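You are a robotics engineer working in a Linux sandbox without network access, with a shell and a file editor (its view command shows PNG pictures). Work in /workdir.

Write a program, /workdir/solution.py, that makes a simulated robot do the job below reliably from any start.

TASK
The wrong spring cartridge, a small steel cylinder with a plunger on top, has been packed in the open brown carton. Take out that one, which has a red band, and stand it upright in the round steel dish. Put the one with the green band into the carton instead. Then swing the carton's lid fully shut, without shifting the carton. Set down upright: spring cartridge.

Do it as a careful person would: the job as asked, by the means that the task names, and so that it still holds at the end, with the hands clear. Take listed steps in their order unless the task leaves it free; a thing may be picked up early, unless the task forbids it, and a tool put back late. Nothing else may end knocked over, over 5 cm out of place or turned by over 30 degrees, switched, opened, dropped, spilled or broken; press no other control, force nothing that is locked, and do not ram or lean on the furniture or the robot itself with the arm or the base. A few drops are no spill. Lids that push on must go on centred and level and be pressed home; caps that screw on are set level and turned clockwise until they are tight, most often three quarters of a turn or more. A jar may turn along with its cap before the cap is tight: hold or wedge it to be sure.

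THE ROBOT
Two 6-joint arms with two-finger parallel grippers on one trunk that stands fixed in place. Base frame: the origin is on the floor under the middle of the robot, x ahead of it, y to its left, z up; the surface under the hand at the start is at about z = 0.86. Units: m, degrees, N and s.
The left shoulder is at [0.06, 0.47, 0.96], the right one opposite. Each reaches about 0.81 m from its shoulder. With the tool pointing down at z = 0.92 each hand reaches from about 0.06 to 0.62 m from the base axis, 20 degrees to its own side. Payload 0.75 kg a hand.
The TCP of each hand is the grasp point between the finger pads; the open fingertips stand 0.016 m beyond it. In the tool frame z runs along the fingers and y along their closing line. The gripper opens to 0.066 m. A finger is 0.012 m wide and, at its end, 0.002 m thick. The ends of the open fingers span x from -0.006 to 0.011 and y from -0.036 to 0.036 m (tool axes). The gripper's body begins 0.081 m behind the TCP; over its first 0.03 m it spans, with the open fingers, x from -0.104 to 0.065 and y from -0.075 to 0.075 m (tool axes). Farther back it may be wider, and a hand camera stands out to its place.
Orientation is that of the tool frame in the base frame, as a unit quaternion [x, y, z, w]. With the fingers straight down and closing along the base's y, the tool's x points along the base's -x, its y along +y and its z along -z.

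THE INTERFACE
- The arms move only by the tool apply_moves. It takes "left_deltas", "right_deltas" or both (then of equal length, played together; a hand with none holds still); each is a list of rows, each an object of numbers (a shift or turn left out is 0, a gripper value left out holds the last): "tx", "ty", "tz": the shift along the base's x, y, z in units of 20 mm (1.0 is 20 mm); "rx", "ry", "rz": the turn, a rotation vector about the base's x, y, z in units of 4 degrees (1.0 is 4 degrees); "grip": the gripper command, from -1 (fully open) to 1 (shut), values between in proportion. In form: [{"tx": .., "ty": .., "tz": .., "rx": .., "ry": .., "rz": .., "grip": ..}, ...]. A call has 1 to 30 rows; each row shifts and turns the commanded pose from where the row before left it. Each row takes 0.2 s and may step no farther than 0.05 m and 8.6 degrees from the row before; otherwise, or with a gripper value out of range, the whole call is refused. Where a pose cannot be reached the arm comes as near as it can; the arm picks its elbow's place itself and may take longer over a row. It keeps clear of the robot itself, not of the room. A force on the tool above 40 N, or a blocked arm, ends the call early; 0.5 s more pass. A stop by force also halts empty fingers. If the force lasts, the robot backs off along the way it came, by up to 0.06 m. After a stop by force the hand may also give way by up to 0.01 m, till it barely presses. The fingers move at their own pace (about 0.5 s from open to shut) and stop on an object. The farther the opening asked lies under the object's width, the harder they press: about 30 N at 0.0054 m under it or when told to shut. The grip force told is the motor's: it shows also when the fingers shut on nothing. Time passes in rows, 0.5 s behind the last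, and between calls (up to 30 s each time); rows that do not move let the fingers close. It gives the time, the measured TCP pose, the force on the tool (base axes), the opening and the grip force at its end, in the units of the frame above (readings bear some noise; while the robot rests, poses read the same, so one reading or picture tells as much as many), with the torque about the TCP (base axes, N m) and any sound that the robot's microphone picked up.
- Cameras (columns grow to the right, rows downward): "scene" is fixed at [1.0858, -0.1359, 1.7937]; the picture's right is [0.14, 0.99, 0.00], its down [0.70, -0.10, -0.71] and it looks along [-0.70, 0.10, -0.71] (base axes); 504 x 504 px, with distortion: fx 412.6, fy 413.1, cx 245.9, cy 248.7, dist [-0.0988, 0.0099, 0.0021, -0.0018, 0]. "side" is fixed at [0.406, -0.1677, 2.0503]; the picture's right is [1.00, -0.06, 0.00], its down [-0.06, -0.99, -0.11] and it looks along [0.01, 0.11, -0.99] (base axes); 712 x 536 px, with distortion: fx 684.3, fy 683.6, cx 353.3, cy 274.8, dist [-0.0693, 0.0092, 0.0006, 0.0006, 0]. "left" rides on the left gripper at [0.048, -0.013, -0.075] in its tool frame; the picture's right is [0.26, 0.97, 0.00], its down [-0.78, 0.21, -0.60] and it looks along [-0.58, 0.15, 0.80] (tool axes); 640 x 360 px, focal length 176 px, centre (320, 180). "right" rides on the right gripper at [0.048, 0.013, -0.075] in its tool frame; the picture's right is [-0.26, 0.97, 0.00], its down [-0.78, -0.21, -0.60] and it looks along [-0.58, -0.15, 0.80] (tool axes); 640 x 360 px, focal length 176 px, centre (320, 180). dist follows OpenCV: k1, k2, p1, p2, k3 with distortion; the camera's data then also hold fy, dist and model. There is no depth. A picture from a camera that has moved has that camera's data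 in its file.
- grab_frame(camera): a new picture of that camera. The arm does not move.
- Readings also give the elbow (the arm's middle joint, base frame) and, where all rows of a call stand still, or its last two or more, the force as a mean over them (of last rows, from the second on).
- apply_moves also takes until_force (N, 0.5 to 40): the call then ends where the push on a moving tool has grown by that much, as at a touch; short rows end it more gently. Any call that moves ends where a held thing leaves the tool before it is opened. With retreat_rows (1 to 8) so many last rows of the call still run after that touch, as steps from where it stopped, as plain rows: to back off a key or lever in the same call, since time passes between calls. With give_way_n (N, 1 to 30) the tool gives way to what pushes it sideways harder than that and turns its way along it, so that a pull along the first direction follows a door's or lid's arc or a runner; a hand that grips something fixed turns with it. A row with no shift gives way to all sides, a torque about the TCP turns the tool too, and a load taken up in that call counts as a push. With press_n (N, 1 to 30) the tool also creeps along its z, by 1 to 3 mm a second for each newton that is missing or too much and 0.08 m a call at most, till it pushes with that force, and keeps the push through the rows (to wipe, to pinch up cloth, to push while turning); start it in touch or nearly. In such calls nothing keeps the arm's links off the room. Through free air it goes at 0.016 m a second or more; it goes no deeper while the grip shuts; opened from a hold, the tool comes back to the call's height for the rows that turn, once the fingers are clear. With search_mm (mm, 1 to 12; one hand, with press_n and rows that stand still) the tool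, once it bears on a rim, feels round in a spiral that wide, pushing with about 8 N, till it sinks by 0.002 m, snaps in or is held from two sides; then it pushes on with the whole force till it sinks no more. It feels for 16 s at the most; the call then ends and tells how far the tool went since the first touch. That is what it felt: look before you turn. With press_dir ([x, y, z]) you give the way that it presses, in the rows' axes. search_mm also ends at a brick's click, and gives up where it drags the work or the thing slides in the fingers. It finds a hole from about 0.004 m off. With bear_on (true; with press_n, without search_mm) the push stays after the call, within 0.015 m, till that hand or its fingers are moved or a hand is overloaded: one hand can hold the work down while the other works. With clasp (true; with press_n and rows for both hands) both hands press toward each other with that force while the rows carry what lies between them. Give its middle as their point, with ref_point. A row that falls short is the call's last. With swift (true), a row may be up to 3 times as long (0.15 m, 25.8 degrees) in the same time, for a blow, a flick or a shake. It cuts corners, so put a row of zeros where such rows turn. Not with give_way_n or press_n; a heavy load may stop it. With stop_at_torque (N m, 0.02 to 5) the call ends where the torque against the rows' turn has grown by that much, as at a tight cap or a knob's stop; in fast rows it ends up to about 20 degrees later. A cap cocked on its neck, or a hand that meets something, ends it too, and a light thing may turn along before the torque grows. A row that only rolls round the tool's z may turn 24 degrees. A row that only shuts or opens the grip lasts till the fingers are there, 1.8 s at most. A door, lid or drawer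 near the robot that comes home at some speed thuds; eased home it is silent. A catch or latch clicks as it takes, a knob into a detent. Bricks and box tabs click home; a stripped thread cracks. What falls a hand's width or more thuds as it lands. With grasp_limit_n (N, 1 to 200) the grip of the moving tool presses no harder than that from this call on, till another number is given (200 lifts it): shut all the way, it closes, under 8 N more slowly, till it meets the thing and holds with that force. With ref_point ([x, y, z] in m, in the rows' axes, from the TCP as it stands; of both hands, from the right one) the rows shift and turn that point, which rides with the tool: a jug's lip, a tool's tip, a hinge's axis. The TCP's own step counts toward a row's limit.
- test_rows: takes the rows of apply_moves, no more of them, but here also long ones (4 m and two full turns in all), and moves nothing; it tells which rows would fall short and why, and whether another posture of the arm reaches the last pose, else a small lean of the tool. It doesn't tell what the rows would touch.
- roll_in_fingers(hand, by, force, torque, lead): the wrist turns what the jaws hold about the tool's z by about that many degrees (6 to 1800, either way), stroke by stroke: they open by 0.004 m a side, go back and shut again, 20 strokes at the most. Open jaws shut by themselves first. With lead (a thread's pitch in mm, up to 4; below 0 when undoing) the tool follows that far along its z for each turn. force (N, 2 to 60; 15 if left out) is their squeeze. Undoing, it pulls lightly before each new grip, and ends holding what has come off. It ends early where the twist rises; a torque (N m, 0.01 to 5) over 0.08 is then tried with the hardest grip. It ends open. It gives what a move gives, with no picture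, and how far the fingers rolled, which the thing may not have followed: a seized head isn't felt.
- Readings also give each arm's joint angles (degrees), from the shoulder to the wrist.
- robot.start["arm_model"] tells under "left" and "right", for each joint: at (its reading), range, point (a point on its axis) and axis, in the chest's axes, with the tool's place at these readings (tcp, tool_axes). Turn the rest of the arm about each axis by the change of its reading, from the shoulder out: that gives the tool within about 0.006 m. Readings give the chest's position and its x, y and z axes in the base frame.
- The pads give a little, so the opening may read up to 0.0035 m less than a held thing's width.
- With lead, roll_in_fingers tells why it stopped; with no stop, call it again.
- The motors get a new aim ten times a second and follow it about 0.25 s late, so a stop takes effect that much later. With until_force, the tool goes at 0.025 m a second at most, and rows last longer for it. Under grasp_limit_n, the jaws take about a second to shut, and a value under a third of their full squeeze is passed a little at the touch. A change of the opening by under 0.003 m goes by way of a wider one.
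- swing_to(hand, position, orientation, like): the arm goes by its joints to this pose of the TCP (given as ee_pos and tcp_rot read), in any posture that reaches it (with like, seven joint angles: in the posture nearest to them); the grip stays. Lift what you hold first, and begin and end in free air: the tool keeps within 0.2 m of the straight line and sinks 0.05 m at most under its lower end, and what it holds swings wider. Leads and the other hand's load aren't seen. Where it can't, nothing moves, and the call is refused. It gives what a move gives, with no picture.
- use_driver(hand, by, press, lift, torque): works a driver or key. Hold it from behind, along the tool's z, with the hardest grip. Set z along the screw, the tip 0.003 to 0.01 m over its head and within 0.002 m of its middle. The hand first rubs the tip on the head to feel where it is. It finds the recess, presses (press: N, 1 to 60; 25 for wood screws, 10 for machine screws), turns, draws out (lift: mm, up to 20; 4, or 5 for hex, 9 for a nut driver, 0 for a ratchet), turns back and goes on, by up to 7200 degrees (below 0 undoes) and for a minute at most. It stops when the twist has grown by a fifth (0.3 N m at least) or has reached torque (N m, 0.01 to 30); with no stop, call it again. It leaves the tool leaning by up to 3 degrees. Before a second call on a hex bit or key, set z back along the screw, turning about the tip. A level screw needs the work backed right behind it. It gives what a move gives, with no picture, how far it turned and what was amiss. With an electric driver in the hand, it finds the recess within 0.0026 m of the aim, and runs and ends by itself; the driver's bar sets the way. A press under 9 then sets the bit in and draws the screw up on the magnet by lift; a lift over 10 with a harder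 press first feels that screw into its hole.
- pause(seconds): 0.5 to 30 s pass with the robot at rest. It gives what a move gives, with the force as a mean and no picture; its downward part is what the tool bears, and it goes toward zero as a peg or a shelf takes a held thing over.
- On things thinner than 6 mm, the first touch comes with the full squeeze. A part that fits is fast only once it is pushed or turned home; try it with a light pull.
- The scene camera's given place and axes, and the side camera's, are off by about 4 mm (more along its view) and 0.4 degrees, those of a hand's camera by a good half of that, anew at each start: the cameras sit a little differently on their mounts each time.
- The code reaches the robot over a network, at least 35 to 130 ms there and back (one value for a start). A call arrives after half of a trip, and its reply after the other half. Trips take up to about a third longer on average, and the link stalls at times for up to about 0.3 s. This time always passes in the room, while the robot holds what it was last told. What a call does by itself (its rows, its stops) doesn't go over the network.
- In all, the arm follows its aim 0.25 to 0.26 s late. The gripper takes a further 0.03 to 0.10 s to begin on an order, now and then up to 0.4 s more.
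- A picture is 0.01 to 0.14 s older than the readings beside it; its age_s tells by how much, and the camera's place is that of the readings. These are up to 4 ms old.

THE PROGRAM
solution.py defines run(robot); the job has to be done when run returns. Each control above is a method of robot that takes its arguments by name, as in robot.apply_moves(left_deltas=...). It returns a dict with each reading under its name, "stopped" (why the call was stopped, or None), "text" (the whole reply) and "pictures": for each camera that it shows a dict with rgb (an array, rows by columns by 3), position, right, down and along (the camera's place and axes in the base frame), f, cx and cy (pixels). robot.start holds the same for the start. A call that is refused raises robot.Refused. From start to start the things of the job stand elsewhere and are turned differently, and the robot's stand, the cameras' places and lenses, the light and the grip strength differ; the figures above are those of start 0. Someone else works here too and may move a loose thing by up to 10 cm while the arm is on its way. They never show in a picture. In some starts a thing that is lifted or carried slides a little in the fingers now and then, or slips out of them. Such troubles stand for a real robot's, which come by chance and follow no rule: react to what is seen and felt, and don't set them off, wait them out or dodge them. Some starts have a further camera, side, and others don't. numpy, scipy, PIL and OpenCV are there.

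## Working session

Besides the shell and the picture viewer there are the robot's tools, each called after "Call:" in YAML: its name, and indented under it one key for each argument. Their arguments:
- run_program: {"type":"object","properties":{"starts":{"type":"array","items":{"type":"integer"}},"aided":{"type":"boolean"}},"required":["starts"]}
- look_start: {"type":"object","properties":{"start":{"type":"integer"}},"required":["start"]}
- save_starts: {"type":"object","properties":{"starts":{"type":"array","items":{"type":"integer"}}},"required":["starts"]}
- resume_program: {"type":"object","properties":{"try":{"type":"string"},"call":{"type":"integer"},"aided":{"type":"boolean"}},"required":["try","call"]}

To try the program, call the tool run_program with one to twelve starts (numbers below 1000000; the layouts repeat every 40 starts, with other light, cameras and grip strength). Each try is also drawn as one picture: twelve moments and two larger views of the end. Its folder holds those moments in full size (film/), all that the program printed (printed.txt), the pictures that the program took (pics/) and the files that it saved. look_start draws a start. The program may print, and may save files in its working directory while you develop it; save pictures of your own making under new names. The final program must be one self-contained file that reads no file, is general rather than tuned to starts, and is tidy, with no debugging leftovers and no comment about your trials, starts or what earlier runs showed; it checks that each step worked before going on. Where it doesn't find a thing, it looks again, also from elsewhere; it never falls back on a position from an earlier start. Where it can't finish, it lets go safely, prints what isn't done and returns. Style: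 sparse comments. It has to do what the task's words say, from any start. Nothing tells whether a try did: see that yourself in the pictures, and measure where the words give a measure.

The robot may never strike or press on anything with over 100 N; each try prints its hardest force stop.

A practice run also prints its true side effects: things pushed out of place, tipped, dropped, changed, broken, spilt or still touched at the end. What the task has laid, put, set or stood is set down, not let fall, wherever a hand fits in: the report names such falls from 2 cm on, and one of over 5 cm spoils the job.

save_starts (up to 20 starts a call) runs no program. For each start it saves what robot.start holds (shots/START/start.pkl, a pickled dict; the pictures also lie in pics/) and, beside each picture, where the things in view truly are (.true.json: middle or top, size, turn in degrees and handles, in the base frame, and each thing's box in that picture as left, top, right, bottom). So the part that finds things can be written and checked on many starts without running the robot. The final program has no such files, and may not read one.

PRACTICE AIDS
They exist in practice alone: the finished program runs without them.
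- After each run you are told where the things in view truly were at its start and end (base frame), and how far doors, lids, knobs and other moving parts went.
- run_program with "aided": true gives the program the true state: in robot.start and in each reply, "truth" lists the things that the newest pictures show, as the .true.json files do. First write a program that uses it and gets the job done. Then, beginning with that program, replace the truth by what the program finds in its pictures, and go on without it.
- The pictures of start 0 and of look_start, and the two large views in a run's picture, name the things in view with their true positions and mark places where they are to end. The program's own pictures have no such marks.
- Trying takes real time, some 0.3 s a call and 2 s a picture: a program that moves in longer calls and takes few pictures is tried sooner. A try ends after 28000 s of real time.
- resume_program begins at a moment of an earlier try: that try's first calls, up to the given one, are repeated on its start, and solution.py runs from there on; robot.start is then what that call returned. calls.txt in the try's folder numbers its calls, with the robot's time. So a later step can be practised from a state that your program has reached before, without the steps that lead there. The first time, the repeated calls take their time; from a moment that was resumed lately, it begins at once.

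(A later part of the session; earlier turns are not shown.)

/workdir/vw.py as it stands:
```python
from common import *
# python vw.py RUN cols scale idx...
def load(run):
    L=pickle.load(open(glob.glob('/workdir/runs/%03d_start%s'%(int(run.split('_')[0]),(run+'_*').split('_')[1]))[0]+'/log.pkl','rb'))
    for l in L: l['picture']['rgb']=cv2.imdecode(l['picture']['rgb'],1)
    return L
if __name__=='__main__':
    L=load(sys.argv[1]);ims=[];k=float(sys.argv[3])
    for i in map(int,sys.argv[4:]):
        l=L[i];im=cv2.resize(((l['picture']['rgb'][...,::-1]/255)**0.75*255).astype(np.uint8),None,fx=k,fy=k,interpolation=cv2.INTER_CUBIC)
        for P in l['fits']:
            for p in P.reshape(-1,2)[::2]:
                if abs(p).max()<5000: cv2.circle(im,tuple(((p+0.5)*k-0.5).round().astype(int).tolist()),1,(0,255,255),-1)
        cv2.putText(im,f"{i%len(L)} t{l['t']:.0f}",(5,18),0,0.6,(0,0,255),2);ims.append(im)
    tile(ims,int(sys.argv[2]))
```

```bash
cd /workdir && cat src/e_job.py src/x_debug.py
```

```text
class Job:
    """The robot with what it knows of the carton, the dish and the cartridges."""

    def __init__(self, robot):
        self.robot = robot
        self.right, self.left = Arm(robot, 'right'), Arm(robot, 'left')
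        self.cameras = [name for name in ('scene', 'side') if name in robot.start['pictures']]
        self.carton, self.dish = np.array([FAR, FAR, 0, 110]), np.array([FAR, FAR])
        # Among the shunned poses are those of grasps and placings that went wrong.
        self.views, self.bare, self.parts, self.shunned = [], [], {}, []
        # The arm at work, the cartridge being dealt with, and those lifted but not yet set down.
        self.arm, self.colour, self.lifted, self.last_aim = self.right, None, set(), None

    def bystanders(self):
        return [part.middle for colour, part in self.parts.items() if colour != self.colour]

    def vessel_at(self, point, margin=0.0):
        if np.linalg.norm(point[:2] - self.dish) < DISH_RADIUS:
            return 'dish'
        return 'carton' if (np.abs(carton_frame(point, self.carton)[:2]) - (HX, HY) < margin).all() else None

    def resting_at(self, point, height=STANDING):
        point = np.r_[point[:2], TABLE]
        return point + (height + {'carton': CARD, 'dish': DISH_FLOOR, None: 0}[self.vessel_at(point)]) * UP

    # Moving

    def thread(self, arm, path):
        """Go from pose to pose, the more exactly the less room there is."""
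        rooms = rate(arm, path, self, enough=2 * ROOM) if len(path) else []
        done, height = 0, arm.pose[2] + 0.001
        for i, room in enumerate(rooms):
            if i == len(path) - 1 or rooms[max(i - 1, 0):i + 2].min() < 1.5 * ROOM:
                if i > done:
                    arm.follow(path[done:i + 1])
                if arm.reach(path[i], np.clip(0.35 * room, 0.003, 0.008)) > 0.008 and path[-1, 2] < height:
                    raise Setback('the hand is held up')
                done = i + 1

    def travel(self, arm, goal):
        """Rise clear of everything and go to the goal, the other arm being at home."""
        if arm is not self.arm:
            self.rest()
            self.arm = arm
        self.thread(arm, way_out(arm, arm.pose, self)[1:])
        arm.follow(route(arm, goal, self))
        if goal is not arm.home:
            arm.reach(goal, 0.006, 3)

    def rest(self):
        if not np.allclose(self.arm.pose, self.arm.home):
            self.travel(self.arm, self.arm.home)
        return True

    def viewpoint(self, arm, spot, slant=42, swerve=0, farther=0.0):
        """Rating and pose for a slanted look at the spot, which shows a band and avoids the glare from level steel."""
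        anchor = SIGHT + farther * UP

        def cost(rows):
            rays = tool_axes(rows[:, 3:]) @ (anchor - CAMERA)
            foot, eyes = carton_frame(spot - 0.04 * UP, self.carton), carton_frame(spot - rays, self.carton)
            return (0.012 * hidden_by_carton(foot, eyes, self.carton[3])
                    + 1.5e-4 * np.abs(np.degrees(np.arccos(-unit(rays)[:, 2])) - slant)
                    + np.abs(rows[:, 3:] - (bearing(arm.hand, spot) + swerve, 20, 0)) @ (3e-5, 2e-5, 1e-4))

        return roomiest(arm, self, trials(arm, [spot], LEANS, TILTS), anchor, cost)

    # Looking

    def fixed_views(self):
        return [View(self.robot.grab_frame(camera=name)['pictures'][name]) for name in self.cameras]

    def overviews(self):
        """Sets of pictures of the bench: the last survey's, then new ones with the hand elsewhere each time."""
        yield self.views
        arm = self.right if self.arm.load is None else self.arm
        for x, y in ((0.3, -0.5), (0.42, -0.3), (0.3, -0.1), (0.5, -0.1)):
            rating, pose = self.viewpoint(arm, np.array([x, y, TABLE]), 10, farther=0.17)
            if rating > 0:
                self.travel(arm, pose)
                yield self.fixed_views()
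                yield [arm.look()]

    def survey(self):
        """Find the carton, the dish and the bare places afresh, as anything may have been moved."""
        if self.arm.load is None:
            self.rest()
        self.views = self.fixed_views()
        carton_fit = dish_fit = 0.4
        for views in self.overviews():
            if carton_fit < 0.6:
                carton_fit, self.carton = max((carton_fit, self.carton), find_carton(views), key=first)
            if dish_fit < 0.6:
                dish_fit, self.dish = max((dish_fit, self.dish), find_dish(views), key=first)
            if min(carton_fit, dish_fit) >= 0.6:
                break
        if min(carton_fit, dish_fit) == 0.4:
            raise Failed("the carton or the dish can't be found")
        if self.arm.load is None:
            self.bare = bare_spots(self.views, self)

    def sight_vessel(self, arm, view, point, wide):
        """Correct the hand's pose and the place of the vessel at this point by its edges. False if they aren't there."""
        vessel = self.vessel_at(point, 0.06 * wide)
        spread = np.array((0.012, 0.012, 0.004, 3, 3, 3) if wide else (0.003, 0.003, 0.002, 1, 1, 1))
        if vessel == 'carton':
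            edges = in_sight(view, joined([box_edges(0.006), lid_edges(self.carton[3], 0.006)]), self.carton)
            edges, place = [e[0] for e in on_table(edges, self.carton[None])], self.carton
        elif vessel == 'dish':
            points, directions = dish_edges(90)
            edges, place = (points + np.r_[self.dish, TABLE], directions), self.dish
            spread[3:] *= (0.3, 0.3, 0.01)
        else:
            return False
        if self.vessel_at(point) is None:
            # From beside it, the carton shows too little to tell more than its own place.
            spread[2:] *= 0.01
        shift, twist, fit = fit_hand(view, edges, spread)
        if fit < 0.5 or np.linalg.norm(shift) > 0.035 or Rotation.from_matrix(twist @ arm.twist).magnitude() > 0.17:
            return False
        arm.correct(view, shift, twist)
        place[:2] -= shift[:2]
        return True

    def sight_part(self, view, middle, axes, within, least):
        """The cartridge that rests near this place, or None. Its colour is None where the band doesn't show."""
        middle, axis, fit, redness = fit_cartridge(view, middle, axes, within)
        if fit < least or not view.sees(middle[None])[0]:
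            return None
        upright = axis[2] > 0.7
        # From afar the floor tells its distance best, from close by its size does.
        ray = middle - view.position
        doubt = (0.15 * np.linalg.norm(ray) * ray[2]) ** 2
        too_low = self.resting_at(middle, STANDING if upright else LYING)[2] - middle[2]
        return SimpleNamespace(middle=middle + ray * too_low / ray[2] * doubt / (doubt + 0.003 ** 2), fit=fit,
                               upright=upright, axis=UP if upright else unit(unit(axis * (1, 1, 0)) - 0.09 * UP),
                               colour='red' if redness > 0.06 else 'green' if redness < -0.06 else None)

    def guesses(self):
        if self.colour in self.parts:
            yield self.parts[self.colour].middle
        elif self.colour == 'red':
            yield self.resting_at(self.carton)
        for views in self.overviews():
            yield from likely_spots(views, self)
            yield from (self.resting_at(place) for place in (self.dish, self.carton))

    def inspect(self, guess, swerve, farther):
        """What may be cartridges round this place, going by a look from nearby, best fit first."""
        for arm in (self.right, self.left):
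            rating, pose = self.viewpoint(arm, guess, swerve=swerve, farther=farther)
            if rating > 0:
                break
        else:
            return []
        self.travel(arm, pose)
        view = arm.look()
        self.sight_vessel(arm, view, guess, True)
        spots = [guess] + likely_spots([view], self, guess)
        if np.linalg.norm(guess[:2] - self.dish) < 0.1:
            spots += list(ring_points(0.035, 0, 7)[0][:, :2] + self.dish)
        found = []
        for spot in spots:
            part = self.sight_part(view, self.resting_at(spot), RESTING, 0.02, 0.29)
            if part is not None and part.colour == self.colour and part.fit > 0.5:
                return [part]
            found += [part] * (part is not None)
        return sorted(found, key=lambda part: -part.fit)

    def locate(self, colour):
        """Inspect one likely place after another, and anything doubtful from other sides, till the cartridge is seen."""
        self.colour, tried = colour, []
        for guess in self.guesses():
            visits = sum(np.linalg.norm(guess - place) < 0.03 for place in tried)
            tried.append(guess)
            for swerve, farther in ((0, 0), (-70, -0.06), (70, -0.06), (120, -0.03))[visits:] if visits < 3 else []:
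                seen = self.inspect(guess, swerve, farther)
                self.parts.update({part.colour: part for part in seen[::-1] if part.colour and part.fit > 0.4})
                seen = [part for part in seen if all(np.linalg.norm(part.middle - other) > 0.02 for other in self.bystanders())]
                if not seen:
                    break
                if seen[0].fit > 0.4 and seen[0].colour == colour or seen[0].fit > 0.5:
                    self.parts[colour] = seen[0]
                    return seen[0]
                guess = seen[0].middle
        raise Failed(f"the {colour} cartridge can't be found")

    # Picking and placing. An aim is 'dish' or 'carton', or on the way there 'stand' or 'lay' on the bench.

    def targets(self, aim):
        """Where the cartridge's middle may go, and a cost of trial poses there."""
        if aim in ('stand', 'lay'):
            spots = np.array(self.bare) + (STANDING if aim == 'stand' else LYING) * UP
            return spots, lambda rows: 0.03 * np.abs(farthest_shoulder(rows[:, :3]) - 0.5)
        centre = self.resting_at(self.carton if aim == 'carton' else self.dish)
        spots = centre + grid((-0.02, 0, 0.02), (-0.02, 0, 0.02), [0])

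        def cost(rows):
            off = np.linalg.norm(rows[:, :3] - centre, axis=1)
            return 0.2 * off + np.maximum(off - 0.025, 0)
        return spots, cost

    def drop_pose(self, arm, aim):
        spots, place_cost = self.targets(aim)
        held = stance(arm.load.axis)
        lean = held - 95 * np.sign(held) if aim == 'lay' else held

        def cost(rows):
            total = place_cost(rows) + SLANT_COST * np.abs(rows[:, 4] - lean)
            if aim == 'lay':
                regrasp = np.c_[rows[:, :4], np.full(len(rows), -46 * np.sign(held)), rows[:, 5]]
                total += 0.5 * (ROOM - rate(arm, anchored(regrasp, arm.load.middle), self))
            return total

        rows = trials(arm, spots, np.clip(lean + np.array([-8, 0, 8]), -50, 50))
        play = 0.005 * (aim in ('dish', 'carton'))
        return roomiest(arm, self, rows, arm.load.middle, cost, (play, play, 0, 5, 2, 0))

    def shortfall(self, arm, aim, hold):
        """How much room will be lacking at the aim, as a function of the stance in which the cartridge is held."""
        if aim == 'lay':
            return lambda stances: 0
        spots, cost = self.targets(aim)
        rows = trials(arm, spots)
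        rooms = rate(arm, anchored(rows, PINCH) + (0, 0, hold, 0, 0, 0), self) - cost(rows)
        lack = ROOM - rooms.reshape(-1, len(LEANS)).max(0)
        return lambda stances: (lack + SLANT_COST * np.abs(stances[:, None] - LEANS)).min(1)

    def grasp_pose(self, arm, part, hold, shortfall):
        spot = part.middle + hold * UP

        def cost(rows):
            axes = tool_axes(rows[:, 3:])
            held = part.axis @ axes
            skew = np.degrees(np.arcsin(np.abs(held[:, 1])))
            off = np.abs(np.einsum('ij,ijk->ik', rows[:, :3] - spot, axes))
            return (shortfall(stance(held)) + np.interp(skew, (0, 14, 26, 90), (0, 0.004, 0.013, 0.2))
                    + off @ (3, 0.6, 3) + 2 * np.maximum(off[:, 1] - 0.007, 0) + np.abs(rows[:, 4:]) @ (4e-5, 6e-5))

        rows = trials(arm, [spot], LEANS, (-24, *TILTS, 24))
        return roomiest(arm, self, rows, PINCH - 0.004 * UP * (not part.upright), cost, (0.002, 0.002, 0, 5, 2, 3))

    def choose(self, part, vessel):
        """The arm, its grasp planner and the directest aim that leave room enough, or None."""
        detours = ['stand'] if part.upright else ['stand', 'lay']
        options = []
        for aim in [vessel] + detours * bool(self.bare):
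            repeated = aim == self.last_aim == detours[-1]
            for hold, arm in itertools.product(HOLDS[:1 + part.upright], (self.right, self.left)):
                plan = partial(self.grasp_pose, arm, part, hold, self.shortfall(arm, aim, hold))
                options.append((plan()[0] - 0.003 * (hold > 0) - 0.035 * repeated, arm, plan, aim))
                if options[-1][0] > 0.007:
                    break
            if max(options, key=first)[0] > 0.002:
                break
        rating, *choice = max(options, key=first)
        return choice if rating > -0.03 else None

    def lower(self, arm, plan, sight, lowest):
        """Bring the hand down toward the planned pose in stages, shifting its way by what each look shows.

        sight gives a landmark and the point of the tool frame that is to keep to it. Returns the pose as shifted.
        """
        self.travel(arm, way_out(arm, plan()[1], self)[-1])
        target = sight(arm.look(), TOP)
        path = way_out(arm, plan()[1], self)
        self.shunned.append(path[0].copy())
        self.travel(arm, path[-1])
        level, axes = len(path), tool_axes(path[0, 3:])
        for stop in (6, 3, lowest, lowest, lowest):
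            self.thread(arm, path[stop:max(level, stop + 1)][::-1])
            level = stop
            seen = sight(arm.look(), level)
            change = (seen[0] - target[0]) - axes @ (seen[1] - target[1])
            path[:, :3] += change
            if np.linalg.norm(change) > 0.015 + max(rate(arm, path[:level + 1], self).min(), 0):
                raise Setback('things are not where they were seen')
            target = seen
            if stop == lowest and (lowest or np.linalg.norm(arm.position - path[0, :3]) < 0.0025):
                break
            if stop == lowest:
                arm.reach(path[0], 0.002)
        return path[0]

    def pick(self, part, arm, plan, aim):
        def sight(view, level):
            self.sight_vessel(arm, view, part.middle, level == TOP)
            seen = self.sight_part(view, part.middle, [part.axis], 0.03 if level == TOP else 0.014, 0.32)
            if seen is None and level <= 3:
                raise Setback('the cartridge is out of sight')
            if seen is not None and seen.colour not in (self.colour, None):
                self.parts[seen.colour] = seen
                raise Setback('this is the other cartridge')
            if seen is not None:
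                # Where it seems to float or to be sunk, the hand is lower or higher than was thought.
                part.middle, part.axis = self.resting_at(seen.middle, STANDING if seen.upright else LYING), seen.axis
                arm.shift = arm.shift + part.middle - seen.middle
            return part.middle, PINCH

        arm.grip(OPEN)
        self.lower(arm, plan, sight, 0)
        arm.grip(0)
        if not 0.009 < arm.gap < 0.031:
            arm.grip(OPEN)
            raise Setback('the fingers missed the cartridge')
        arm.load = SimpleNamespace(middle=(part.middle - arm.position) @ arm.axes * (1, 0, 1),
                                   axis=unit(part.axis @ arm.axes * (1, 0, 1)), aim=aim)
        self.lifted.add(self.colour)
        self.shunned.pop()

    def sight_load(self, arm, view):
        """Update how the cartridge sits in the fingers, in which it may have slid, even till they hold its head."""
        load = arm.load
        if arm.gap < 0.017:
            load.middle = PINCH - 0.004 * UP - np.mean(SHAPE[3][1:]) * load.axis
            return
        best = 0.4
        for slide in (0, 0.008, 0.016):
            guess = arm.position + arm.axes @ load.middle - slide * UP
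            middle, axis, fit, _ = fit_cartridge(view, guess, [arm.axes @ load.axis], 0.006, 0.003)
            middle, axis = (middle - arm.position) @ arm.axes, axis @ arm.axes
            if fit > best and middle[2] - SHAPE[1][2] * abs(axis[2]) < TIP[2] + 0.003:
                best, seen = fit + 0.03, (middle, unit(axis * (1, 0, 1)))
            if best > 0.6:
                break
        if best > 0.4:
            load.middle, load.axis = seen

    def put(self, aim):
        """Set the held cartridge down at the aim or, where there is no room for that, on the bench."""
        arm, options = self.arm, []
        for aim in [aim] + ['stand', 'lay'] * bool(self.bare):
            options.append((self.drop_pose(arm, aim)[0], aim))
            if options[-1][0] > -0.003:
                break
        rating, aim = max(options, key=first)
        if rating < -0.025:
            raise Failed('there is no place to set the cartridge down')

        def sight(view, level):
            landmark = self.targets(aim)[0].mean(0)
            if aim in ('dish', 'carton') and not self.sight_vessel(arm, view, landmark, level == TOP) and level > 1:
                raise Setback(f'the {aim} is not where it was')
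            self.sight_load(arm, view)
            return self.targets(aim)[0].mean(0), arm.load.middle

        try:
            pose = self.lower(arm, partial(self.drop_pose, arm, aim), sight, 1)
            arm.reach(pose + (0, 0, 0.01, 0, 0, 0), 0.006, 1)
            arm.touch_down(pose[2], 0.006, 2)
        finally:
            self.parts[self.colour].middle = self.resting_at(arm.position)
        arm.load, self.last_aim, self.shunned = None, aim, []
        arm.grip(OPEN)
        self.lifted.discard(self.colour)

    def deliver(self, colour, vessel):
        """Bring the cartridge nearer to standing in the vessel. True once it is seen there, and was set down."""
        self.survey()
        if self.arm.load is None:
            if 'green' not in self.parts:
                self.locate('green')
            part = self.locate(colour)
            there = part.upright and self.vessel_at(part.middle) == vessel
            choice = None if there and colour not in self.lifted else self.choose(part, vessel)
            if choice is None and not there:
                raise Failed(f"no hand can get at the {colour} cartridge")
            if choice is None:
                return True
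            self.pick(part, *choice)
        self.put(self.arm.load.aim)
        return False

    def let_go(self):
        if self.arm.load is not None:
            self.put('stand' if self.bare else 'dish')
        return True

    # The lid

    def on_lid(self, x, along, angle):
        return lid_point(x, along, angle, CARD) @ turn('z', self.carton[2]).T + (*self.carton[:2], TABLE)

    def swing_lid(self):
        """Push the lid over from behind with the left fingertips, till it is nearly shut."""
        arm = self.left
        arm.grip(0)
        angles = np.linspace(self.carton[3] + 15, 14, 24)
        tips = self.on_lid(-0.06, np.interp(angles, (14, 70), (0.1, 0.135)), angles)
        turns = np.c_[np.full(24, self.carton[2] - 63), np.clip(angles - 65, 46, 80), np.zeros(24)]
        path = anchored(np.c_[tips, turns], TIP)
        self.travel(arm, path[0] + (0, 0.02, 0.06, 0, 0, 0))
        self.thread(arm, path[:1])
        arm.follow(path, step=0.008)
        self.carton[3] = 4
        arm.follow([path[-1] + (0, 0.03, 0.08, 0, 0, 0)])

    def press_lid(self):
        """Press the lid's front edge home with the right fingertips."""
        arm = self.right
        arm.grip(0)
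        rows = trials(arm, [self.on_lid(-0.02, LID - 0.015, 0) + 0.04 * UP])
        pose = roomiest(arm, self, rows, TIP, lambda rows: 2e-4 * np.abs(rows[:, 4]))[1]
        self.travel(arm, pose)
        arm.touch_down(pose[2] - 0.038, 0.005, 3)
        arm.reach(pose, 0.01)
        self.carton[3] = 0

    def sight_lid(self):
        """Take the lid's angle from a look at the carton's front."""
        arm, front = self.right, self.on_lid(-0.03, LID, 0)
        rows = trials(arm, [front])
        pose = roomiest(arm, self, rows, SIGHT - 0.04 * UP, lambda rows: np.abs(rows[:, 3:5] - (75, 40)) @ (1e-4, 4e-4))[1]
        self.travel(arm, pose)
        view = arm.look()
        if not self.sight_vessel(arm, view, self.resting_at(self.carton), True):
            self.carton[3] = 110
            raise Setback('the carton looks otherwise than it should')
        self.carton[3] = lid_angle([view], self.carton, np.arange(0, 176))

    def shut_lid(self):
        """Bring the lid nearer to shut. True once it is seen to be."""
        if self.carton[3] > 15:
            self.survey()
            self.swing_lid()
            self.sight_lid()
        if self.carton[3] <= 15:
            self.press_lid()
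            self.sight_lid()
        return self.carton[3] < 2


def persist(step, tries):
    """Repeat a step till it reports that it is done. False if it can't be."""
    for _ in range(tries):
        try:
            if step():
                return True
        except Setback as setback:
            print(f'Trying again: {setback}.')
        except Failed as failure:
            print(f'Giving up: {failure}.')
            break
    return False


def run(robot):
    job = Job(robot)
    steps = [('stand the red cartridge in the dish', lambda: job.deliver('red', 'dish'), 20),
             ('stand the green cartridge in the carton', lambda: job.deliver('green', 'carton'), 20),
             ('check that the red one still stands in the dish', lambda: job.deliver('red', 'dish'), 8),
             ('shut the lid', job.shut_lid, 4)]
    while steps and persist(*steps[0][1:]):
        steps.pop(0)
    persist(job.let_go, 3)
    persist(job.rest, 3)
    print('Not done: ' + '; '.join(step[0] for step in steps) + '.' if steps else 'Done.')


import pickle, traceback, time
_run = run
LOG, TRUTH, T = [], {}, [0.0]
np.set_printoptions(precision=1, suppress=True, linewidth=200)
_out, _calls = open('trace.txt', 'w'), open('moves.txt', 'w', buffering=1)


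def note(*a):
    print('%6.1f' % T[0], *a, file=_out, flush=True)


def mm(v):
    return (np.asarray(v) * 1000).round().astype(int)


def pose_text(p):
    return f'{mm(p[:3])}{p[3:].round().astype(int)}'


class Spy:
    def __init__(self, robot):
        self._r, self.start, self.Refused, self.calls = robot, robot.start, robot.Refused, 0
        self.eat(robot.start)

    def eat(self, r):
        T[0] = r.get('t', T[0])
        if 'truth' in r:
            TRUTH['parts'] = [(mm(t['centre']).tolist(), t['tilt']) for t in r['truth'] if t['name'] == 'spring cartridge']
            for t in r['truth']:
                if t['name'] == 'parts carton': TRUTH['carton'] = mm(t['centre'][:2]).tolist() + [t['yaw']]
                if t['name'] == 'dish': TRUTH['dish'] = mm(t['top'][:2]).tolist()
                if t['name'] == 'carton lid': TRUTH['lid'] = t['now']

    def __getattr__(self, name):
        def call(**k):
            r = getattr(self._r, name)(**k)
            self.calls += 1
            self.eat(r)
            if name == 'grab_frame':
                LOG.append(dict(t=T[0], call=self.calls, camera=k['camera'], picture=r['pictures'][k['camera']], truth=dict(TRUTH), fits=[]))
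                note(f'#{len(LOG) - 1} call {self.calls}', k['camera'], TRUTH)
            else:
                h = 'left' if 'left_deltas' in k else 'right'
                print(self.calls, T[0], h, len(k.get(h + '_deltas', [])), mm(r[h + '_ee_pos']), r[h + '_finger_gap'], r[h + '_gripper_force'], r[h + '_wrist_force'], r[h + '_joint angles'], r.get('stopped'), TRUTH, file=_calls)
            heard = [l for l in r.get('text', '').split('\n') if 'heard' in l]
            if r.get('stopped') or heard: note('   !!', r.get('stopped'), heard)
            return r
        return call


def wrap(owner, name, after, before=None):
    f = getattr(owner, name) if owner else globals()[name]
    def g(*a, **k):
        if before: before(*a)
        r = f(*a, **k)
        after(r, *a)
        return r
    setattr(owner, name, g) if owner else globals().__setitem__(name, g)


def _look(v, arm):
    LOG[-1].update(arm=SimpleNamespace(position=arm.position, axes=arm.axes, gap=arm.gap, shift=arm.shift, twist=arm.twist))
    note('   at', mm(arm.position), 'want', pose_text(arm.pose), 'dz', mm(arm.shift[2]), 'E', Rotation.from_matrix(arm.twist).as_rotvec(degrees=True), 'gap', arm.gap)


def _hand(r, view, edges, spread):
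    LOG[-1]['fits'].append(view.pixels((edges[0] - view.tcp - r[0]) @ r[1] + view.tcp))
    note('   hand', mm(r[0]), Rotation.from_matrix(r[1]).as_rotvec(degrees=True), round(r[2], 2))


def _cart(r, view, middle, axis, *a):
    B = np.c_[(*across(r[1]), r[1])]
    LOG[-1]['fits'].append(view.pixels(cartridge_edges((view.position - r[0]) @ B)[0] @ B.T + r[0]))
    note('   cart', mm(r[0]), 'moved', mm(r[0] - middle), 'axis', (r[1] * 57).round(), 'fit', round(r[2], 2), 'red', round(r[3], 2))


wrap(Arm, 'look', _look)
wrap(None, 'fit_hand', _hand)
wrap(None, 'fit_cartridge', _cart)
wrap(None, 'find_carton', lambda r, *a: note('carton', mm(r[1][:2]), r[1][2:], round(r[0], 2)))
wrap(None, 'find_dish', lambda r, *a: note('dish', mm(r[1]), round(r[0], 2)))
wrap(None, 'likely_spots', lambda r, *a: note('   spots', [mm(p[:2]).tolist() for p in r]))
wrap(None, 'way_out', lambda r, arm, p, w: len(r) > 2 and note('   way', pose_text(r[0]), pose_text(r[-1]), mm(rate(arm, r, w))))
wrap(None, 'route', lambda r, arm, g, w: note('   route', arm.hand, pose_text(g), len(r), mm(rate(arm, r, w, arm.gap).min())))
wrap(None, 'lid_angle', lambda r, v, c, a: a[0] == 0 and note('lidseen', r, TRUTH.get('lid')))
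wrap(Arm, 'reach', lambda r, arm, p, w=0.003, *a: r > max(w, 0.005) and note('   reach off', mm(r), mm(arm.position - p[:3]), pose_text(p)))
wrap(Arm, 'grip', lambda r, arm, g: note('grip', g, arm.gap, mm(arm.position)))
wrap(Arm, 'touch_down', lambda r, arm, h, *a: note('touch', mm(arm.position[2] - h), 'load', arm.load and (mm(arm.load.middle).tolist(), int(stance(arm.load.axis)))))
wrap(Job, 'grasp_pose', lambda r, j, arm, part, hold, s: note('   grasp', arm.hand, hold, mm(r[0]), pose_text(r[1])))
wrap(Job, 'drop_pose', lambda r, j, arm, aim: note('   drop', aim, mm(r[0]), pose_text(r[1])))
wrap(Job, 'choose', lambda r, *a: note('choose', r and (r[0].hand[0], 'head' if r[1].args[2] else 'body', r[2], mm(r[1]()[0]))))
wrap(Job, 'locate', lambda r, *a: note('found', r.colour, mm(r.middle), (r.axis * 10).round(), round(r.fit, 2)))
for _n in ('pick', 'put', 'survey', 'swing_lid', 'press_lid'):
    wrap(Job, _n, lambda r, *a: None, lambda *a, n=_n: note('BEGIN', n))
_print = print


def print(*a, **k):
    if 'file' not in k:
        note('SAY', *a)
    _print(*a, **k)


DROPS = 0
_lower, _dropped = Job.lower, [0]


def lower(self, arm, plan, sight, lowest):
    if lowest and _dropped[0] < DROPS and abs(stance(arm.load.axis)) < 30 and self.vessel_at(arm.position) == ('carton' if self.colour == 'red' else None):
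        _dropped[0] += 1
        rng = np.random.default_rng(int(1e6 * abs(self.dish[0])))
        up = way_out(arm, arm.pose, self)
        self.thread(arm, up[1:])
        path = route(arm, way_out(arm, plan()[1], self)[-1], self)
        k = rng.integers(1, len(path))
        arm.follow(path[:k], rest=0)
        note('DROP', k, len(path))
        arm.follow(path[k:k + 3], gap=0.04)
        arm.grip(0)
    return _lower(self, arm, plan, sight, lowest)


Job.lower = lower


def run(robot):
    spy = Spy(robot)
    try:
        _run(spy)
    except Exception:
        note(traceback.format_exc())
        print(traceback.format_exc()[-300:])
    finally:
        note('DONE', spy.calls, TRUTH)
        for l in LOG:
            l['picture'] = dict(l['picture'], rgb=cv2.imencode('.png', np.asarray(l['picture']['rgb']))[1])
        pickle.dump(LOG, open('log.pkl', 'wb'))
```

```bash
cd /workdir && python br.py 20_49 | cut -c1-1200; echo; python br.py 20_51; echo; python br.py 20_45; ls runs/020_start49
```

```text
020_start49 choose 'r' 'head' 'dish' 10 10:pick gap0.0129 34:put dish 40:<the cartridge slipped out of the fingers.> 41:!!SLIP 41:<stopped in row 2 (right hand): the held thing left> choose 'r' 'head' 'dish' 8 61:pick 89:<the cartridge is out of sight.> choose 'r' 'head' 'dish' 14 108:pick 150:<the fingers missed the cartridge.> choose 'r' 'head' 'dish' 1 172:pick gap0.0129 220:put dish 238:<the dish is not where it was.> 238:put dish 243:<the dish is not where it was.> 243:put dish 247:<the dish is not where it was.> 247:put dish 251:<the dish is not where it was.> 251:put dish 255:<the dish is not where it was.> 255:put dish 260:<the dish is not where it was.> 260:put dish 264:<the dish is not where it was.> 264:put dish 269:<the dish is not where it was.> 269:put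 dish 273:<the dish is not where it was.> 273:put dish 277:<the dish is not where it was.> 277:put dish 281:<the dish is not where it was.> 281:put dish 286:<the dish is not where it was.> 286:put dish 290:<the dish is not where it was.> 290:put dish 294:<the dish is not where it was.> 294:put dish 298:<the dish is not where it was.> 298:put dish 302:<the dish is not where it was.> 302:put stand touch -7 load ([20, 0, 24

020_start51 choose 'r' 'body' 'dish' 16 16:pick 38:<the cartridge is out of sight.> choose 'r' 'body' 'dish' 1 59:pick 93:off8 gap0.0212 98:put dish 125:<the dish is not where it was.> 136:put dish touch 0 load ([2, -1, 14], 16) choose 'r' 'body' 'carton' 15 179:pick gap0.0216 197:put carton 222:off8 touch -1 load ([1, -1, 15], 0) 263:swing_lid 296:<the carton looks otherwise than it should.> 321:swing_lid 353:<the carton looks otherwise than it should.> 376:swing_lid 409:<the carton looks otherwise than it should.> 431:swing_lid 462:<the carton looks otherwise than it should.> 466:<Not done: shut the lid.> 466 DONE 280 {[([481, -383, 887], 0)], [479, -383], [499, -99, 0.0], -0.0}

020_start45 choose 'r' 'head' 'dish' 2 19:pick gap0.0129 61:put dish 67:off8 dish touch -1 load ([13, 0, 29], 28) choose 'r' 'body' 'stand' 15 124:pick 139:<the cartridge is out of sight.> choose 'r' 'body' 'stand' 14 151:pick gap0.0213 171:put stand touch -1 load ([0, 0, 16], -1) choose 'l' 'body' 'carton' -6 210:pick gap0.0213 251:put carton 266:off8 carton touch 4 load ([-3, 2, 21], 52) 367:swing_lid lidseen 4 3.8 398:press_lid touch 0 load None lidseen 0 -0.0 420:<Done.> 420 DONE 283 {[([559, -130, 887], 0), ([547, 15, 876], 0)], [553, -142], [531, 15, -1.0], -0.0}
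calls.txt
film
film.png
log.pkl
moves.txt
pics
printed.txt
solution.py
trace.txt
```

```bash
cd /workdir && grep -n -E "hand |SAY|BEGIN| at " runs/020_start49/trace.txt | cut -c1-150 | head -90
```

```text
1:   0.0 BEGIN survey
9:   5.8    at [ 280 -281 1027] want [ 281 -280 1023][41 32  0] dz 0 E [0. 0. 0.] gap 0.066
15:  10.7    at [ 439  -54 1024] want [ 440  -56 1026][47 32  0] dz 0 E [0. 0. 0.] gap 0.066
16:  10.7    hand [-3  3 -1] [-2.   0.1  2.1] 0.67
25:  10.7 BEGIN pick
31:  18.1    at [ 481  -15 1030] want [ 481  -14 1029][ 52  25 -12] dz -1 E [-2.   0.1  2.1] gap 0.0461
32:  18.1    hand [ 0 -1 -2] [0.  0.2 0.5] 0.67
38:  23.4    at [489  -9 996] want [489  -8 999][ 56  25 -10] dz -3 E [-1.9  0.3  2.6] gap 0.0461
39:  23.4    hand [0 0 1] [ 0.2  0.1 -0. ] 0.71
42:  27.6    at [498   7 961] want [498   7 954][ 56  25 -10] dz -2 E [-1.7  0.4  2.6] gap 0.0461
43:  27.6    hand [ 2  0 -1] [ 0.1 -0.1 -0.4] 0.75
46:  32.1    at [495   4 910] want [496   5 909][ 56  19 -10] dz -3 E [-1.6  0.3  2.2] gap 0.0461
47:  32.1    hand [5 2 0] [-0.7 -1.3 -2.1] 0.71
50:  34.4 BEGIN put
55:  40.8 SAY Trying again: the cartridge slipped out of the fingers.
56:  40.8 BEGIN survey
59:  41.8 SAY Trying again: stopped in row 2 (right hand): the held thing left the tool; the commanded pose is now the measured one.
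60:  41.8 BEGIN survey
69:  61.1    at [ 425  -52 1029] want [ 425  -55 1026][37 32  0] dz -3 E [-2.3 -0.9  0. ] gap 0.0
70:  61.1    hand [-6 -1  5] [-0.5 -1.1  1.2] 0.56
80:  61.1 BEGIN pick
86:  74.0    at [ 498  -28 1029] want [ 498  -27 1029][-88 -17  22] dz 3 E [-2.8 -2.   1.2] gap 0.0457
87:  74.0    hand [ 4  1 -4] [1.2 3.3 1.6] 0.76
93:  83.4    at [489 -26 996] want [488 -26 998][-93 -21   8] dz -2 E [-1.5  1.2  2.9] gap 0.0457
94:  83.4    hand [-1  0  1] [ 0.6 -0.3  0.2] 0.78
97:  89.2    at [489 -15 952] want [490 -14 953][-93 -18   8] dz -2 E [-0.9  0.9  3. ] gap 0.0457
98:  89.2    hand [0 2 1] [-0.4  0.3  0.4] 0.77
100:  89.2 SAY Trying again: the cartridge is out of sight.
101:  89.2 BEGIN survey
110: 108.4    at [ 424  -56 1031] want [ 423  -58 1026][37 32  0] dz -1 E [-1.3  1.1  3.5] gap 0.0457
111: 108.4    hand [ 2  1 -3] [-0.6 -0.9 -1.7] 0.71
121: 108.4 BEGIN pick
127: 116.6    at [ 536    7 1030] want [ 537    6 1027][ 61  39 -11] dz -4 E [-1.9  0.2  1.7] gap 0.0457
128: 116.6    hand [0 3 1] [-0.1  0.1  1.3] 0.78
134: 122.8    at [ 545   19 1000] want [544  18 998][ 64  39 -10] dz -2 E [-2.   0.4  3. ] gap 0.0457
135: 122.8    hand [-3  0  0] [-0.2 -0.7 -0.7] 0.77
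138: 127.3    at [551  25 954] want [548  26 953][ 64  39 -10] dz -1 E [-2.2 -0.3  2.2] gap 0.0457
139: 127.3    hand [ 0 -1  0] [ 0.5  0.1 -0.5] 0.76
142: 132.0    at [553  37 908] want [551  35 908][ 64  36 -10] dz -2 E [-1.8 -0.2  1.7] gap 0.0457
143: 132.0    hand [-1  1 -1] [-0.9 -0.6 -1.7] 0.78
147: 137.3    at [551  34 913] want [550  34 908][ 64  36 -10] dz -4 E [-2.7 -0.8  0. ] gap 0.0457
148: 137.3    hand [-1  1  2] [ 0.  -0.1  0.1] 0.81
151: 142.4    at [551  33 912] want [551  33 908][ 64  36 -10] dz -4 E [-2.6 -0.9  0.2] gap 0.0457
152: 142.4    hand [ 0 -1  2] [0.2 0.3 0.3] 0.81
156: 150.5 SAY Trying again: the fingers missed the cartridge.
157: 150.5 BEGIN survey
166: 172.6    at [ 497  -24 1031] want [ 495  -24 1026][46 32  0] dz -4 E [-2.4 -0.6  0.5] gap 0.0457
167: 172.6    hand [1 3 1] [0.8 0.9 2.4] 0.75
181: 172.6 BEGIN pick
187: 183.0    at [ 545   17 1031] want [ 548   16 1028][62 45 -4] dz -3 E [-1.6  0.3  2.9] gap 0.0457
188: 183.0    hand [-20   2   5] [-3.6 -4.3 -5.8] 0.65
194: 189.6    at [574  18 999] want [574  17 996][ 62  46 -14] dz 1 E [-5.3 -3.8 -3. ] gap 0.0457
195: 189.6    hand [3 1 0] [ 2.  -0.5 -0.6] 0.63
198: 195.3    at [575  35 949] want [574  35 951][ 67  46 -14] dz 1 E [-3.3 -4.2 -3.7] gap 0.0457
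199: 195.3    hand [ 8 -1 -4] [1.5 0.4 0.8] 0.57
202: 206.9    at [575  52 911] want [573  52 906][ 67  49 -10] dz -2 E [-1.8 -3.8 -2.9] gap 0.0457
203: 206.9    hand [4 0 1] [-0.5  2.   2.8] 0.75
206: 214.4    at [569  52 905] want [569  52 906][ 67  49 -10] dz -2 E [-2.3 -1.8 -0. ] gap 0.0457
207: 214.4    hand [ 4  1 -1] [-0.4  1.2  0.6] 0.79
210: 218.5    at [565  50 907] want [565  50 906][ 67  49 -10] dz -2 E [-2.6 -0.6  0.5] gap 0.0457
211: 218.5    hand [-1 -1  0] [-0.3  0.1 -0.3] 0.75
214: 220.8 BEGIN put
221: 238.7    at [ 491 -283 1056] want [ 489 -286 1056][74 49  0] dz -2 E [-2.9 -0.4  0.2] gap 0.0129
222: 238.7    hand [-28 -29  -3] [-0.4  0.6 -0. ] 0.2
223: 238.7 SAY Trying again: the dish is not where it was.
224: 238.7 BEGIN survey
229: 238.7 BEGIN put
235: 243.0    at [ 490 -284 1056] want [ 489 -286 1056][74 49  0] dz -2 E [-2.9 -0.4  0.2] gap 0.0129
236: 243.0    hand [-27 -26  -4] [-0.6  0.5  0. ] 0.2
237: 243.0 SAY Trying again: the dish is not where it was.
238: 243.0 BEGIN survey
243: 243.0 BEGIN put
249: 247.1    at [ 490 -284 1056] want [ 489 -286 1056][74 49  0] dz -2 E [-2.9 -0.4  0.2] gap 0.0129
250: 247.1    hand [-27 -27  -4] [-0.3  0.5 -0. ] 0.2
251: 247.1 SAY Trying again: the dish is not where it was.
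252: 247.1 BEGIN survey
257: 247.1 BEGIN put
263: 251.6    at [ 490 -284 1057] want [ 488 -286 1056][74 49  0] dz -2 E [-2.9 -0.4  0.2] gap 0.0129
264: 251.6    hand [-28 -27  -4] [-0.4  0.5 -0. ] 0.19
265: 251.6 SAY Trying again: the dish is not where it was.
266: 251.6 BEGIN survey
271: 251.6 BEGIN put
277: 255.9    at [ 489 -284 1057] want [ 488 -286 1056][74 49  0] dz -2 E [-2.9 -0.4  0.2] gap 0.0129
278: 255.9    hand [-28 -26  -3] [-0.8  0.2  0. ] 0.19
279: 255.9 SAY Trying again: the dish is not where it was.
280: 255.9 BEGIN survey
285: 255.9 BEGIN put
291: 260.4    at [ 489 -284 1058] want [ 488 -286 1056][74 49  0] dz -2 E [-2.9 -0.4  0.2] gap 0.0129
292: 260.4    hand [-26 -27  -4] [-0.3  0.6  0. ] 0.21
293: 260.4 SAY Trying again: the dish is not where it was.
```

```bash
cd /workdir && python br.py 20_49 0 0.1; python br.py 20_49 220 244; python br.py 20_51 95 140
```

```text
   0.0 BEGIN survey
   0.0 #0 call 1 scene {[([500, 1, 876], 0), ([344, -227, 873], 0)], [493, -283], [500, 0, 0.0], 110.1}
   0.0 #1 call 2 side {[([500, 1, 876], 0), ([344, -227, 873], 0)], [493, -283], [500, 0, 0.0], 110.1}
   0.0 carton [498   7] [  0.3 108. ] 0.75
   0.0 dish [ 491 -278] 0.8
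   0.0    spots [[346, -224], [502, 4], [478, 28]]
   0.0    route right [ 281 -280 1023][41 32  0] 9 20

 220.8 grip 0 0.0129 [564  51 910]
 220.8 BEGIN put
 220.8    drop dish 20 [ 489 -286  921][74 49  0]
 220.8    drop dish 20 [ 489 -286  921][74 49  0]
 220.8    way [ 489 -286  921][74 49  0] [ 489 -286 1056][74 49  0] [20 20 20 20 20 20 20 20 20 20]
 220.8    way [565  50 906][ 67  49 -10] [ 550    8 1056][ 72  46 -12] [ 6 18 20 20 20 20 20 20 20 20 20]
 235.4    route right [ 489 -286 1056][74 49  0] 12 20
 238.7 #32 call 165 right {[([495, -273, 1031], 4), ([344, -227, 873], 0)], [493, -283], [498, -2, 0.0], 110.6}
 238.7    at [ 491 -283 1056] want [ 489 -286 1056][74 49  0] dz -2 E [-2.9 -0.4  0.2] gap 0.0129
 238.7    hand [-28 -29  -3] [-0.4  0.6 -0. ] 0.2
 238.7 SAY Trying again: the dish is not where it was.
 238.7 BEGIN survey
 238.7 #33 call 166 scene {[([495, -273, 1031], 4), ([344, -227, 873], 0)], [493, -283], [498, -2, 0.0], 110.6}
 238.7 #34 call 167 side {[([494, -273, 1031], 4), ([344, -227, 873], 0)], [493, -283], [498, -2, 0.0], 110.6}
 238.7 carton [496   5] [ -0.1 108. ] 0.75
 238.7 dish [ 491 -278] 0.76
 238.7 BEGIN put
 238.7    drop dish 20 [ 489 -286  921][74 49  0]
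 238.7    drop dish 20 [ 489 -286  921][74 49  0]
 238.7    way [ 489 -286  921][74 49  0] [ 489 -286 1056][74 49  0] [20 20 20 20 20 20 20 20 20 20]
 238.7    route right [ 489 -286 1056][74 49  0] 2 20
 243.0 #35 call 169 right {[([494, -274, 1031], 4), ([344, -227, 873], 0)], [493, -283], [498, -2, 0.0], 110.6}
 243.0    at [ 490 -284 1056] want [ 489 -286 1056][74 49  0] dz -2 E [-2.9 -0.4  0.2] gap 0.0129
 243.0    hand [-27 -26  -4] [-0.6  0.5  0. ] 0.2
 243.0 SAY Trying again: the dish is not where it was.
 243.0 BEGIN survey
 243.0 #36 call 170 scene {[([494, -274, 1031], 4), ([344, -227, 873], 0)], [493, -283], [498, -2, 0.0], 110.6}
 243.0 #37 call 171 side {[([494, -274, 1031], 4), ([344, -227, 873], 0)], [493, -283], [498, -2, 0.0], 110.6}
 243.0 carton [496   5] [ -0.1 108. ] 0.75
 243.0 dish [ 491 -278] 0.76
 243.0 BEGIN put
 243.0    drop dish 20 [ 489 -286  921][74 49  0]
 243.0    drop dish 20 [ 489 -286  921][74 49  0]
 243.0    way [ 489 -286  921][74 49  0] [ 489 -286 1056][74 49  0] [20 20 20 20 20 20 20 20 20 20]
 243.0    route right [ 489 -286 1056][74 49  0] 2 20

  95.6 #15 call 59 right {[([579, -86, 876], 0), ([331, -333, 873], 0)], [479, -383], [500, -100, 0.0], 110.2}
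  95.6    at [575 -78 894] want [574 -79 892][ 43  25 -10] dz -3 E [ 6.2  2.7 -5.1] gap 0.046
  95.6    hand [11  1  2] [-0.5 -2.1 -1.3] 0.64
  95.6    cart [579 -78 881] moved [1 0 2] axis [-3.  1. 57.] fit 0.69 red 0.37
  98.0 grip 0 0.0212 [574 -77 894]
  98.0 BEGIN put
  98.0    drop dish 20 [ 475 -380  905][42 27  0]
  98.0    drop dish 20 [ 475 -380  905][42 27  0]
  98.0    way [ 475 -380  905][42 27  0] [ 475 -380 1055][42 27  0] [20 20 20 20 20 20 20 20 20 20 20]
  98.0    way [576 -79 892][ 43  25 -10] [ 534 -117 1057][ 43  25 -12] [ 3 11 17 20 20 20 20 20 20 20 20 20]
 114.3    route right [ 475 -380 1055][42 27  0] 10 20
 118.4 #16 call 76 right {[([477, -380, 1042], 6), ([331, -333, 873], 0)], [479, -383], [500, -100, 0.0], 110.2}
 118.4    at [ 474 -382 1050] want [ 475 -380 1055][42 27  0] dz -3 E [ 5.9  0.5 -6.3] gap 0.0212
 118.4    hand [-10   3   8] [ 1.4 -1.  -0. ] 0.87
 118.4    cart [ 477 -379 1044] moved [0 0 2] axis [-4. -5. 57.] fit 0.63 red 0.42
 118.4    drop dish 20 [ 486 -382  904][42 21  0]
 118.4    way [ 486 -382  904][42 21  0] [ 486 -382 1054][42 21  0] [20 20 20 20 20 20 20 20 20 20 20]
 118.4    route right [ 486 -382 1054][42 21  0] 2 20
 123.5 #17 call 80 right {[([485, -383, 977], 2), ([331, -333, 873], 0)], [479, -383], [500, -100, 0.0], 110.2}
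 123.5    at [ 484 -383  994] want [ 486 -382  994][42 21  0] dz 5 E [ 7.3 -0.5 -6.2] gap 0.0212
 123.5    hand [ 4  0 -2] [-0.  -0.1 -0. ] 0.83
 123.5    cart [ 485 -382  979] moved [-1  0  0] axis [-1. -0. 57.] fit 0.6 red 0.43
 125.7 #18 call 82 right {[([483, -384, 933], 2), ([331, -333, 873], 0)], [479, -383], [500, -100, 0.0], 110.2}
 125.7    at [ 481 -383  949] want [ 483 -382  949][42 21  0] dz 3 E [ 7.3 -0.6 -6.2] gap 0.0212
 125.7    hand [ 2 -1  0] [ 0.2 -0.2 -0. ] 0.77
 125.7 SAY Trying again: the dish is not where it was.
 125.7 BEGIN survey
 125.7 #19 call 83 scene {[([482, -384, 933], 2), ([331, -333, 873], 0)], [479, -383], [500, -100, 0.0], 110.2}
 125.7 #20 call 84 side {[([482, -384, 933], 2), ([331, -333, 873], 0)], [479, -383], [500, -100, 0.0], 110.2}
 125.7 carton [498 -94] [  0.3 108. ] 0.73
 125.7 dish [ 479 -379] 0.49
 125.7    way [ 483 -382  949][42 21  0] [ 483 -382 1054][42 21  0] [20 20 20 20 20 20 20 20]
 132.4    route right [ 281 -498 1200][-7  4  0] 11 20
 136.6 #21 call 89 scene {[([278, -493, 1182], 16), ([331, -333, 873], 0)], [479, -383], [500, -100, 0.0], 110.2}
 136.6 #22 call 90 side {[([278, -493, 1182], 16), ([331, -333, 873], 0)], [479, -383], [500, -100, 0.0], 110.2}
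 136.6 dish [ 478 -377] 0.77
 136.6 BEGIN put
 136.6    drop dish 20 [ 477 -377  904][-8 20  0]
 136.6    drop dish 20 [ 477 -377  904][-8 20  0]
 136.6    way [ 477 -377  904][-8 20  0] [ 477 -377 1054][-8 20  0] [20 20 20 20 20 20 20 20 20 20 20]
 136.6    route right [ 477 -377 1054][-8 20  0] 11 20
```

```bash
cd /workdir && python vw.py 20_49 1 1.4 32 33; python br.py 20_51 262 354 | grep -v -E "way|route"
```

```text
 263.7 #48 call 175 scene {[([481, -383, 887], 0), ([501, -120, 876], 0)], [479, -383], [500, -100, 0.0], 110.2}
 263.7 #49 call 176 side {[([481, -383, 887], 0), ([501, -120, 876], 0)], [479, -383], [500, -100, 0.0], 110.2}
 263.7 carton [498 -94] [  0.3 108. ] 0.73
 263.7 dish [ 479 -378] 0.69
 263.7 BEGIN swing_lid
 267.9 grip 0 0.0 [ 300  469 1158]
 296.6 #50 call 187 right {[([481, -383, 887], 0), ([501, -120, 876], 0)], [479, -383], [500, -100, 0.0], 3.8}
 296.6    at [ 447 -257 1073] want [ 449 -255 1078][76 40  0] dz 2 E [ 3.9  3.8 -7.1] gap 0.0464
 296.6    hand [ 2 -2 10] [2.9 0.2 0.3] 0.68
 296.6 SAY Trying again: the carton looks otherwise than it should.
 296.6 BEGIN survey
 300.9 #51 call 189 scene {[([481, -383, 887], 0), ([501, -120, 876], 0)], [479, -383], [500, -100, 0.0], 3.8}
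 300.9 #52 call 190 side {[([481, -383, 887], 0)], [479, -383], [500, -100, 0.0], 3.8}
 300.9 carton [501 -95] [ 0.4 62. ] 0.52
 300.9 dish [ 479 -378] 0.69
 306.0 #53 call 193 scene {[([481, -383, 887], 0)], [479, -383], [500, -100, 0.0], 3.8}
 306.0 #54 call 194 side {[([481, -383, 887], 0)], [479, -383], [500, -100, 0.0], 3.8}
 306.0 carton [501 -95] [ 0.5 62. ] 0.52
 306.0 #55 call 195 right {[([481, -383, 887], 0)], [479, -383], [500, -100, 0.0], 3.8}
 306.0    at [ 282 -497 1200] want [ 281 -498 1200][-7  4  0] dz 2 E [ 3.9  3.8 -7.1] gap 0.0464
 306.0 carton [ 488 -134] [-5.3 32. ] 0.25
 311.1 #56 call 197 scene {[([481, -383, 887], 0)], [479, -383], [500, -100, 0.0], 3.8}
 311.1 #57 call 198 side {[([481, -383, 887], 0)], [479, -383], [500, -100, 0.0], 3.8}
 311.1 carton [501 -95] [ 0.4 62. ] 0.52
 311.1 #58 call 199 right {[([481, -383, 887], 0)], [479, -383], [500, -100, 0.0], 3.8}
 311.1    at [ 404 -310 1198] want [ 403 -308 1200][25  4  0] dz 2 E [ 3.9  3.8 -7.1] gap 0.0464
 311.1 carton [ 499 -107] [-3.1 22. ] 0.51
 316.6 #59 call 201 scene {[([481, -383, 887], 0)], [479, -383], [500, -100, 0.0], 3.8}
 316.6 #60 call 202 side {[([481, -383, 887], 0)], [479, -383], [500, -100, 0.0], 3.8}
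 316.6 carton [500 -95] [ 0.3 38. ] 0.45
 316.6 #61 call 203 right {[([481, -383, 887], 0)], [479, -383], [500, -100, 0.0], 3.8}
 316.6    at [ 277 -136 1196] want [ 277 -136 1197][57  8  0] dz 2 E [ 3.9  3.8 -7.1] gap 0.0464
 316.6 carton [ 508 -105] [ -3.2 152. ] 0.43
 321.3 #62 call 205 scene {[([481, -383, 887], 0)], [479, -383], [500, -100, 0.0], 3.8}
 321.3 #63 call 206 side {[([481, -383, 887], 0)], [479, -383], [500, -100, 0.0], 3.8}
 321.3 carton [501 -94] [ 0.7 62. ] 0.45
 321.3 #64 call 207 right {[([481, -383, 887], 0)], [479, -383], [500, -100, 0.0], 3.8}
 321.3    at [ 413 -170 1180] want [ 415 -172 1181][40 20  0] dz 2 E [ 3.9  3.8 -7.1] gap 0.0464
 321.3 carton [ 505 -107] [-2.3 54. ] 0.38
 321.3 BEGIN swing_lid
 325.1 grip 0 0.0 [ 302  471 1158]
 353.2 #65 call 218 right {[([481, -383, 887], 0)], [479, -383], [499, -99, 0.0], 2.1}
 353.2    at [ 448 -256 1075] want [ 451 -256 1078][75 40  0] dz 2 E [ 3.9  3.8 -7.1] gap 0.0464
 353.2    hand [ 0 -1  8] [ 5.1 -0.7 -1.1] 0.58
 353.2 SAY Trying again: the carton looks otherwise than it should.
 353.2 BEGIN survey
```

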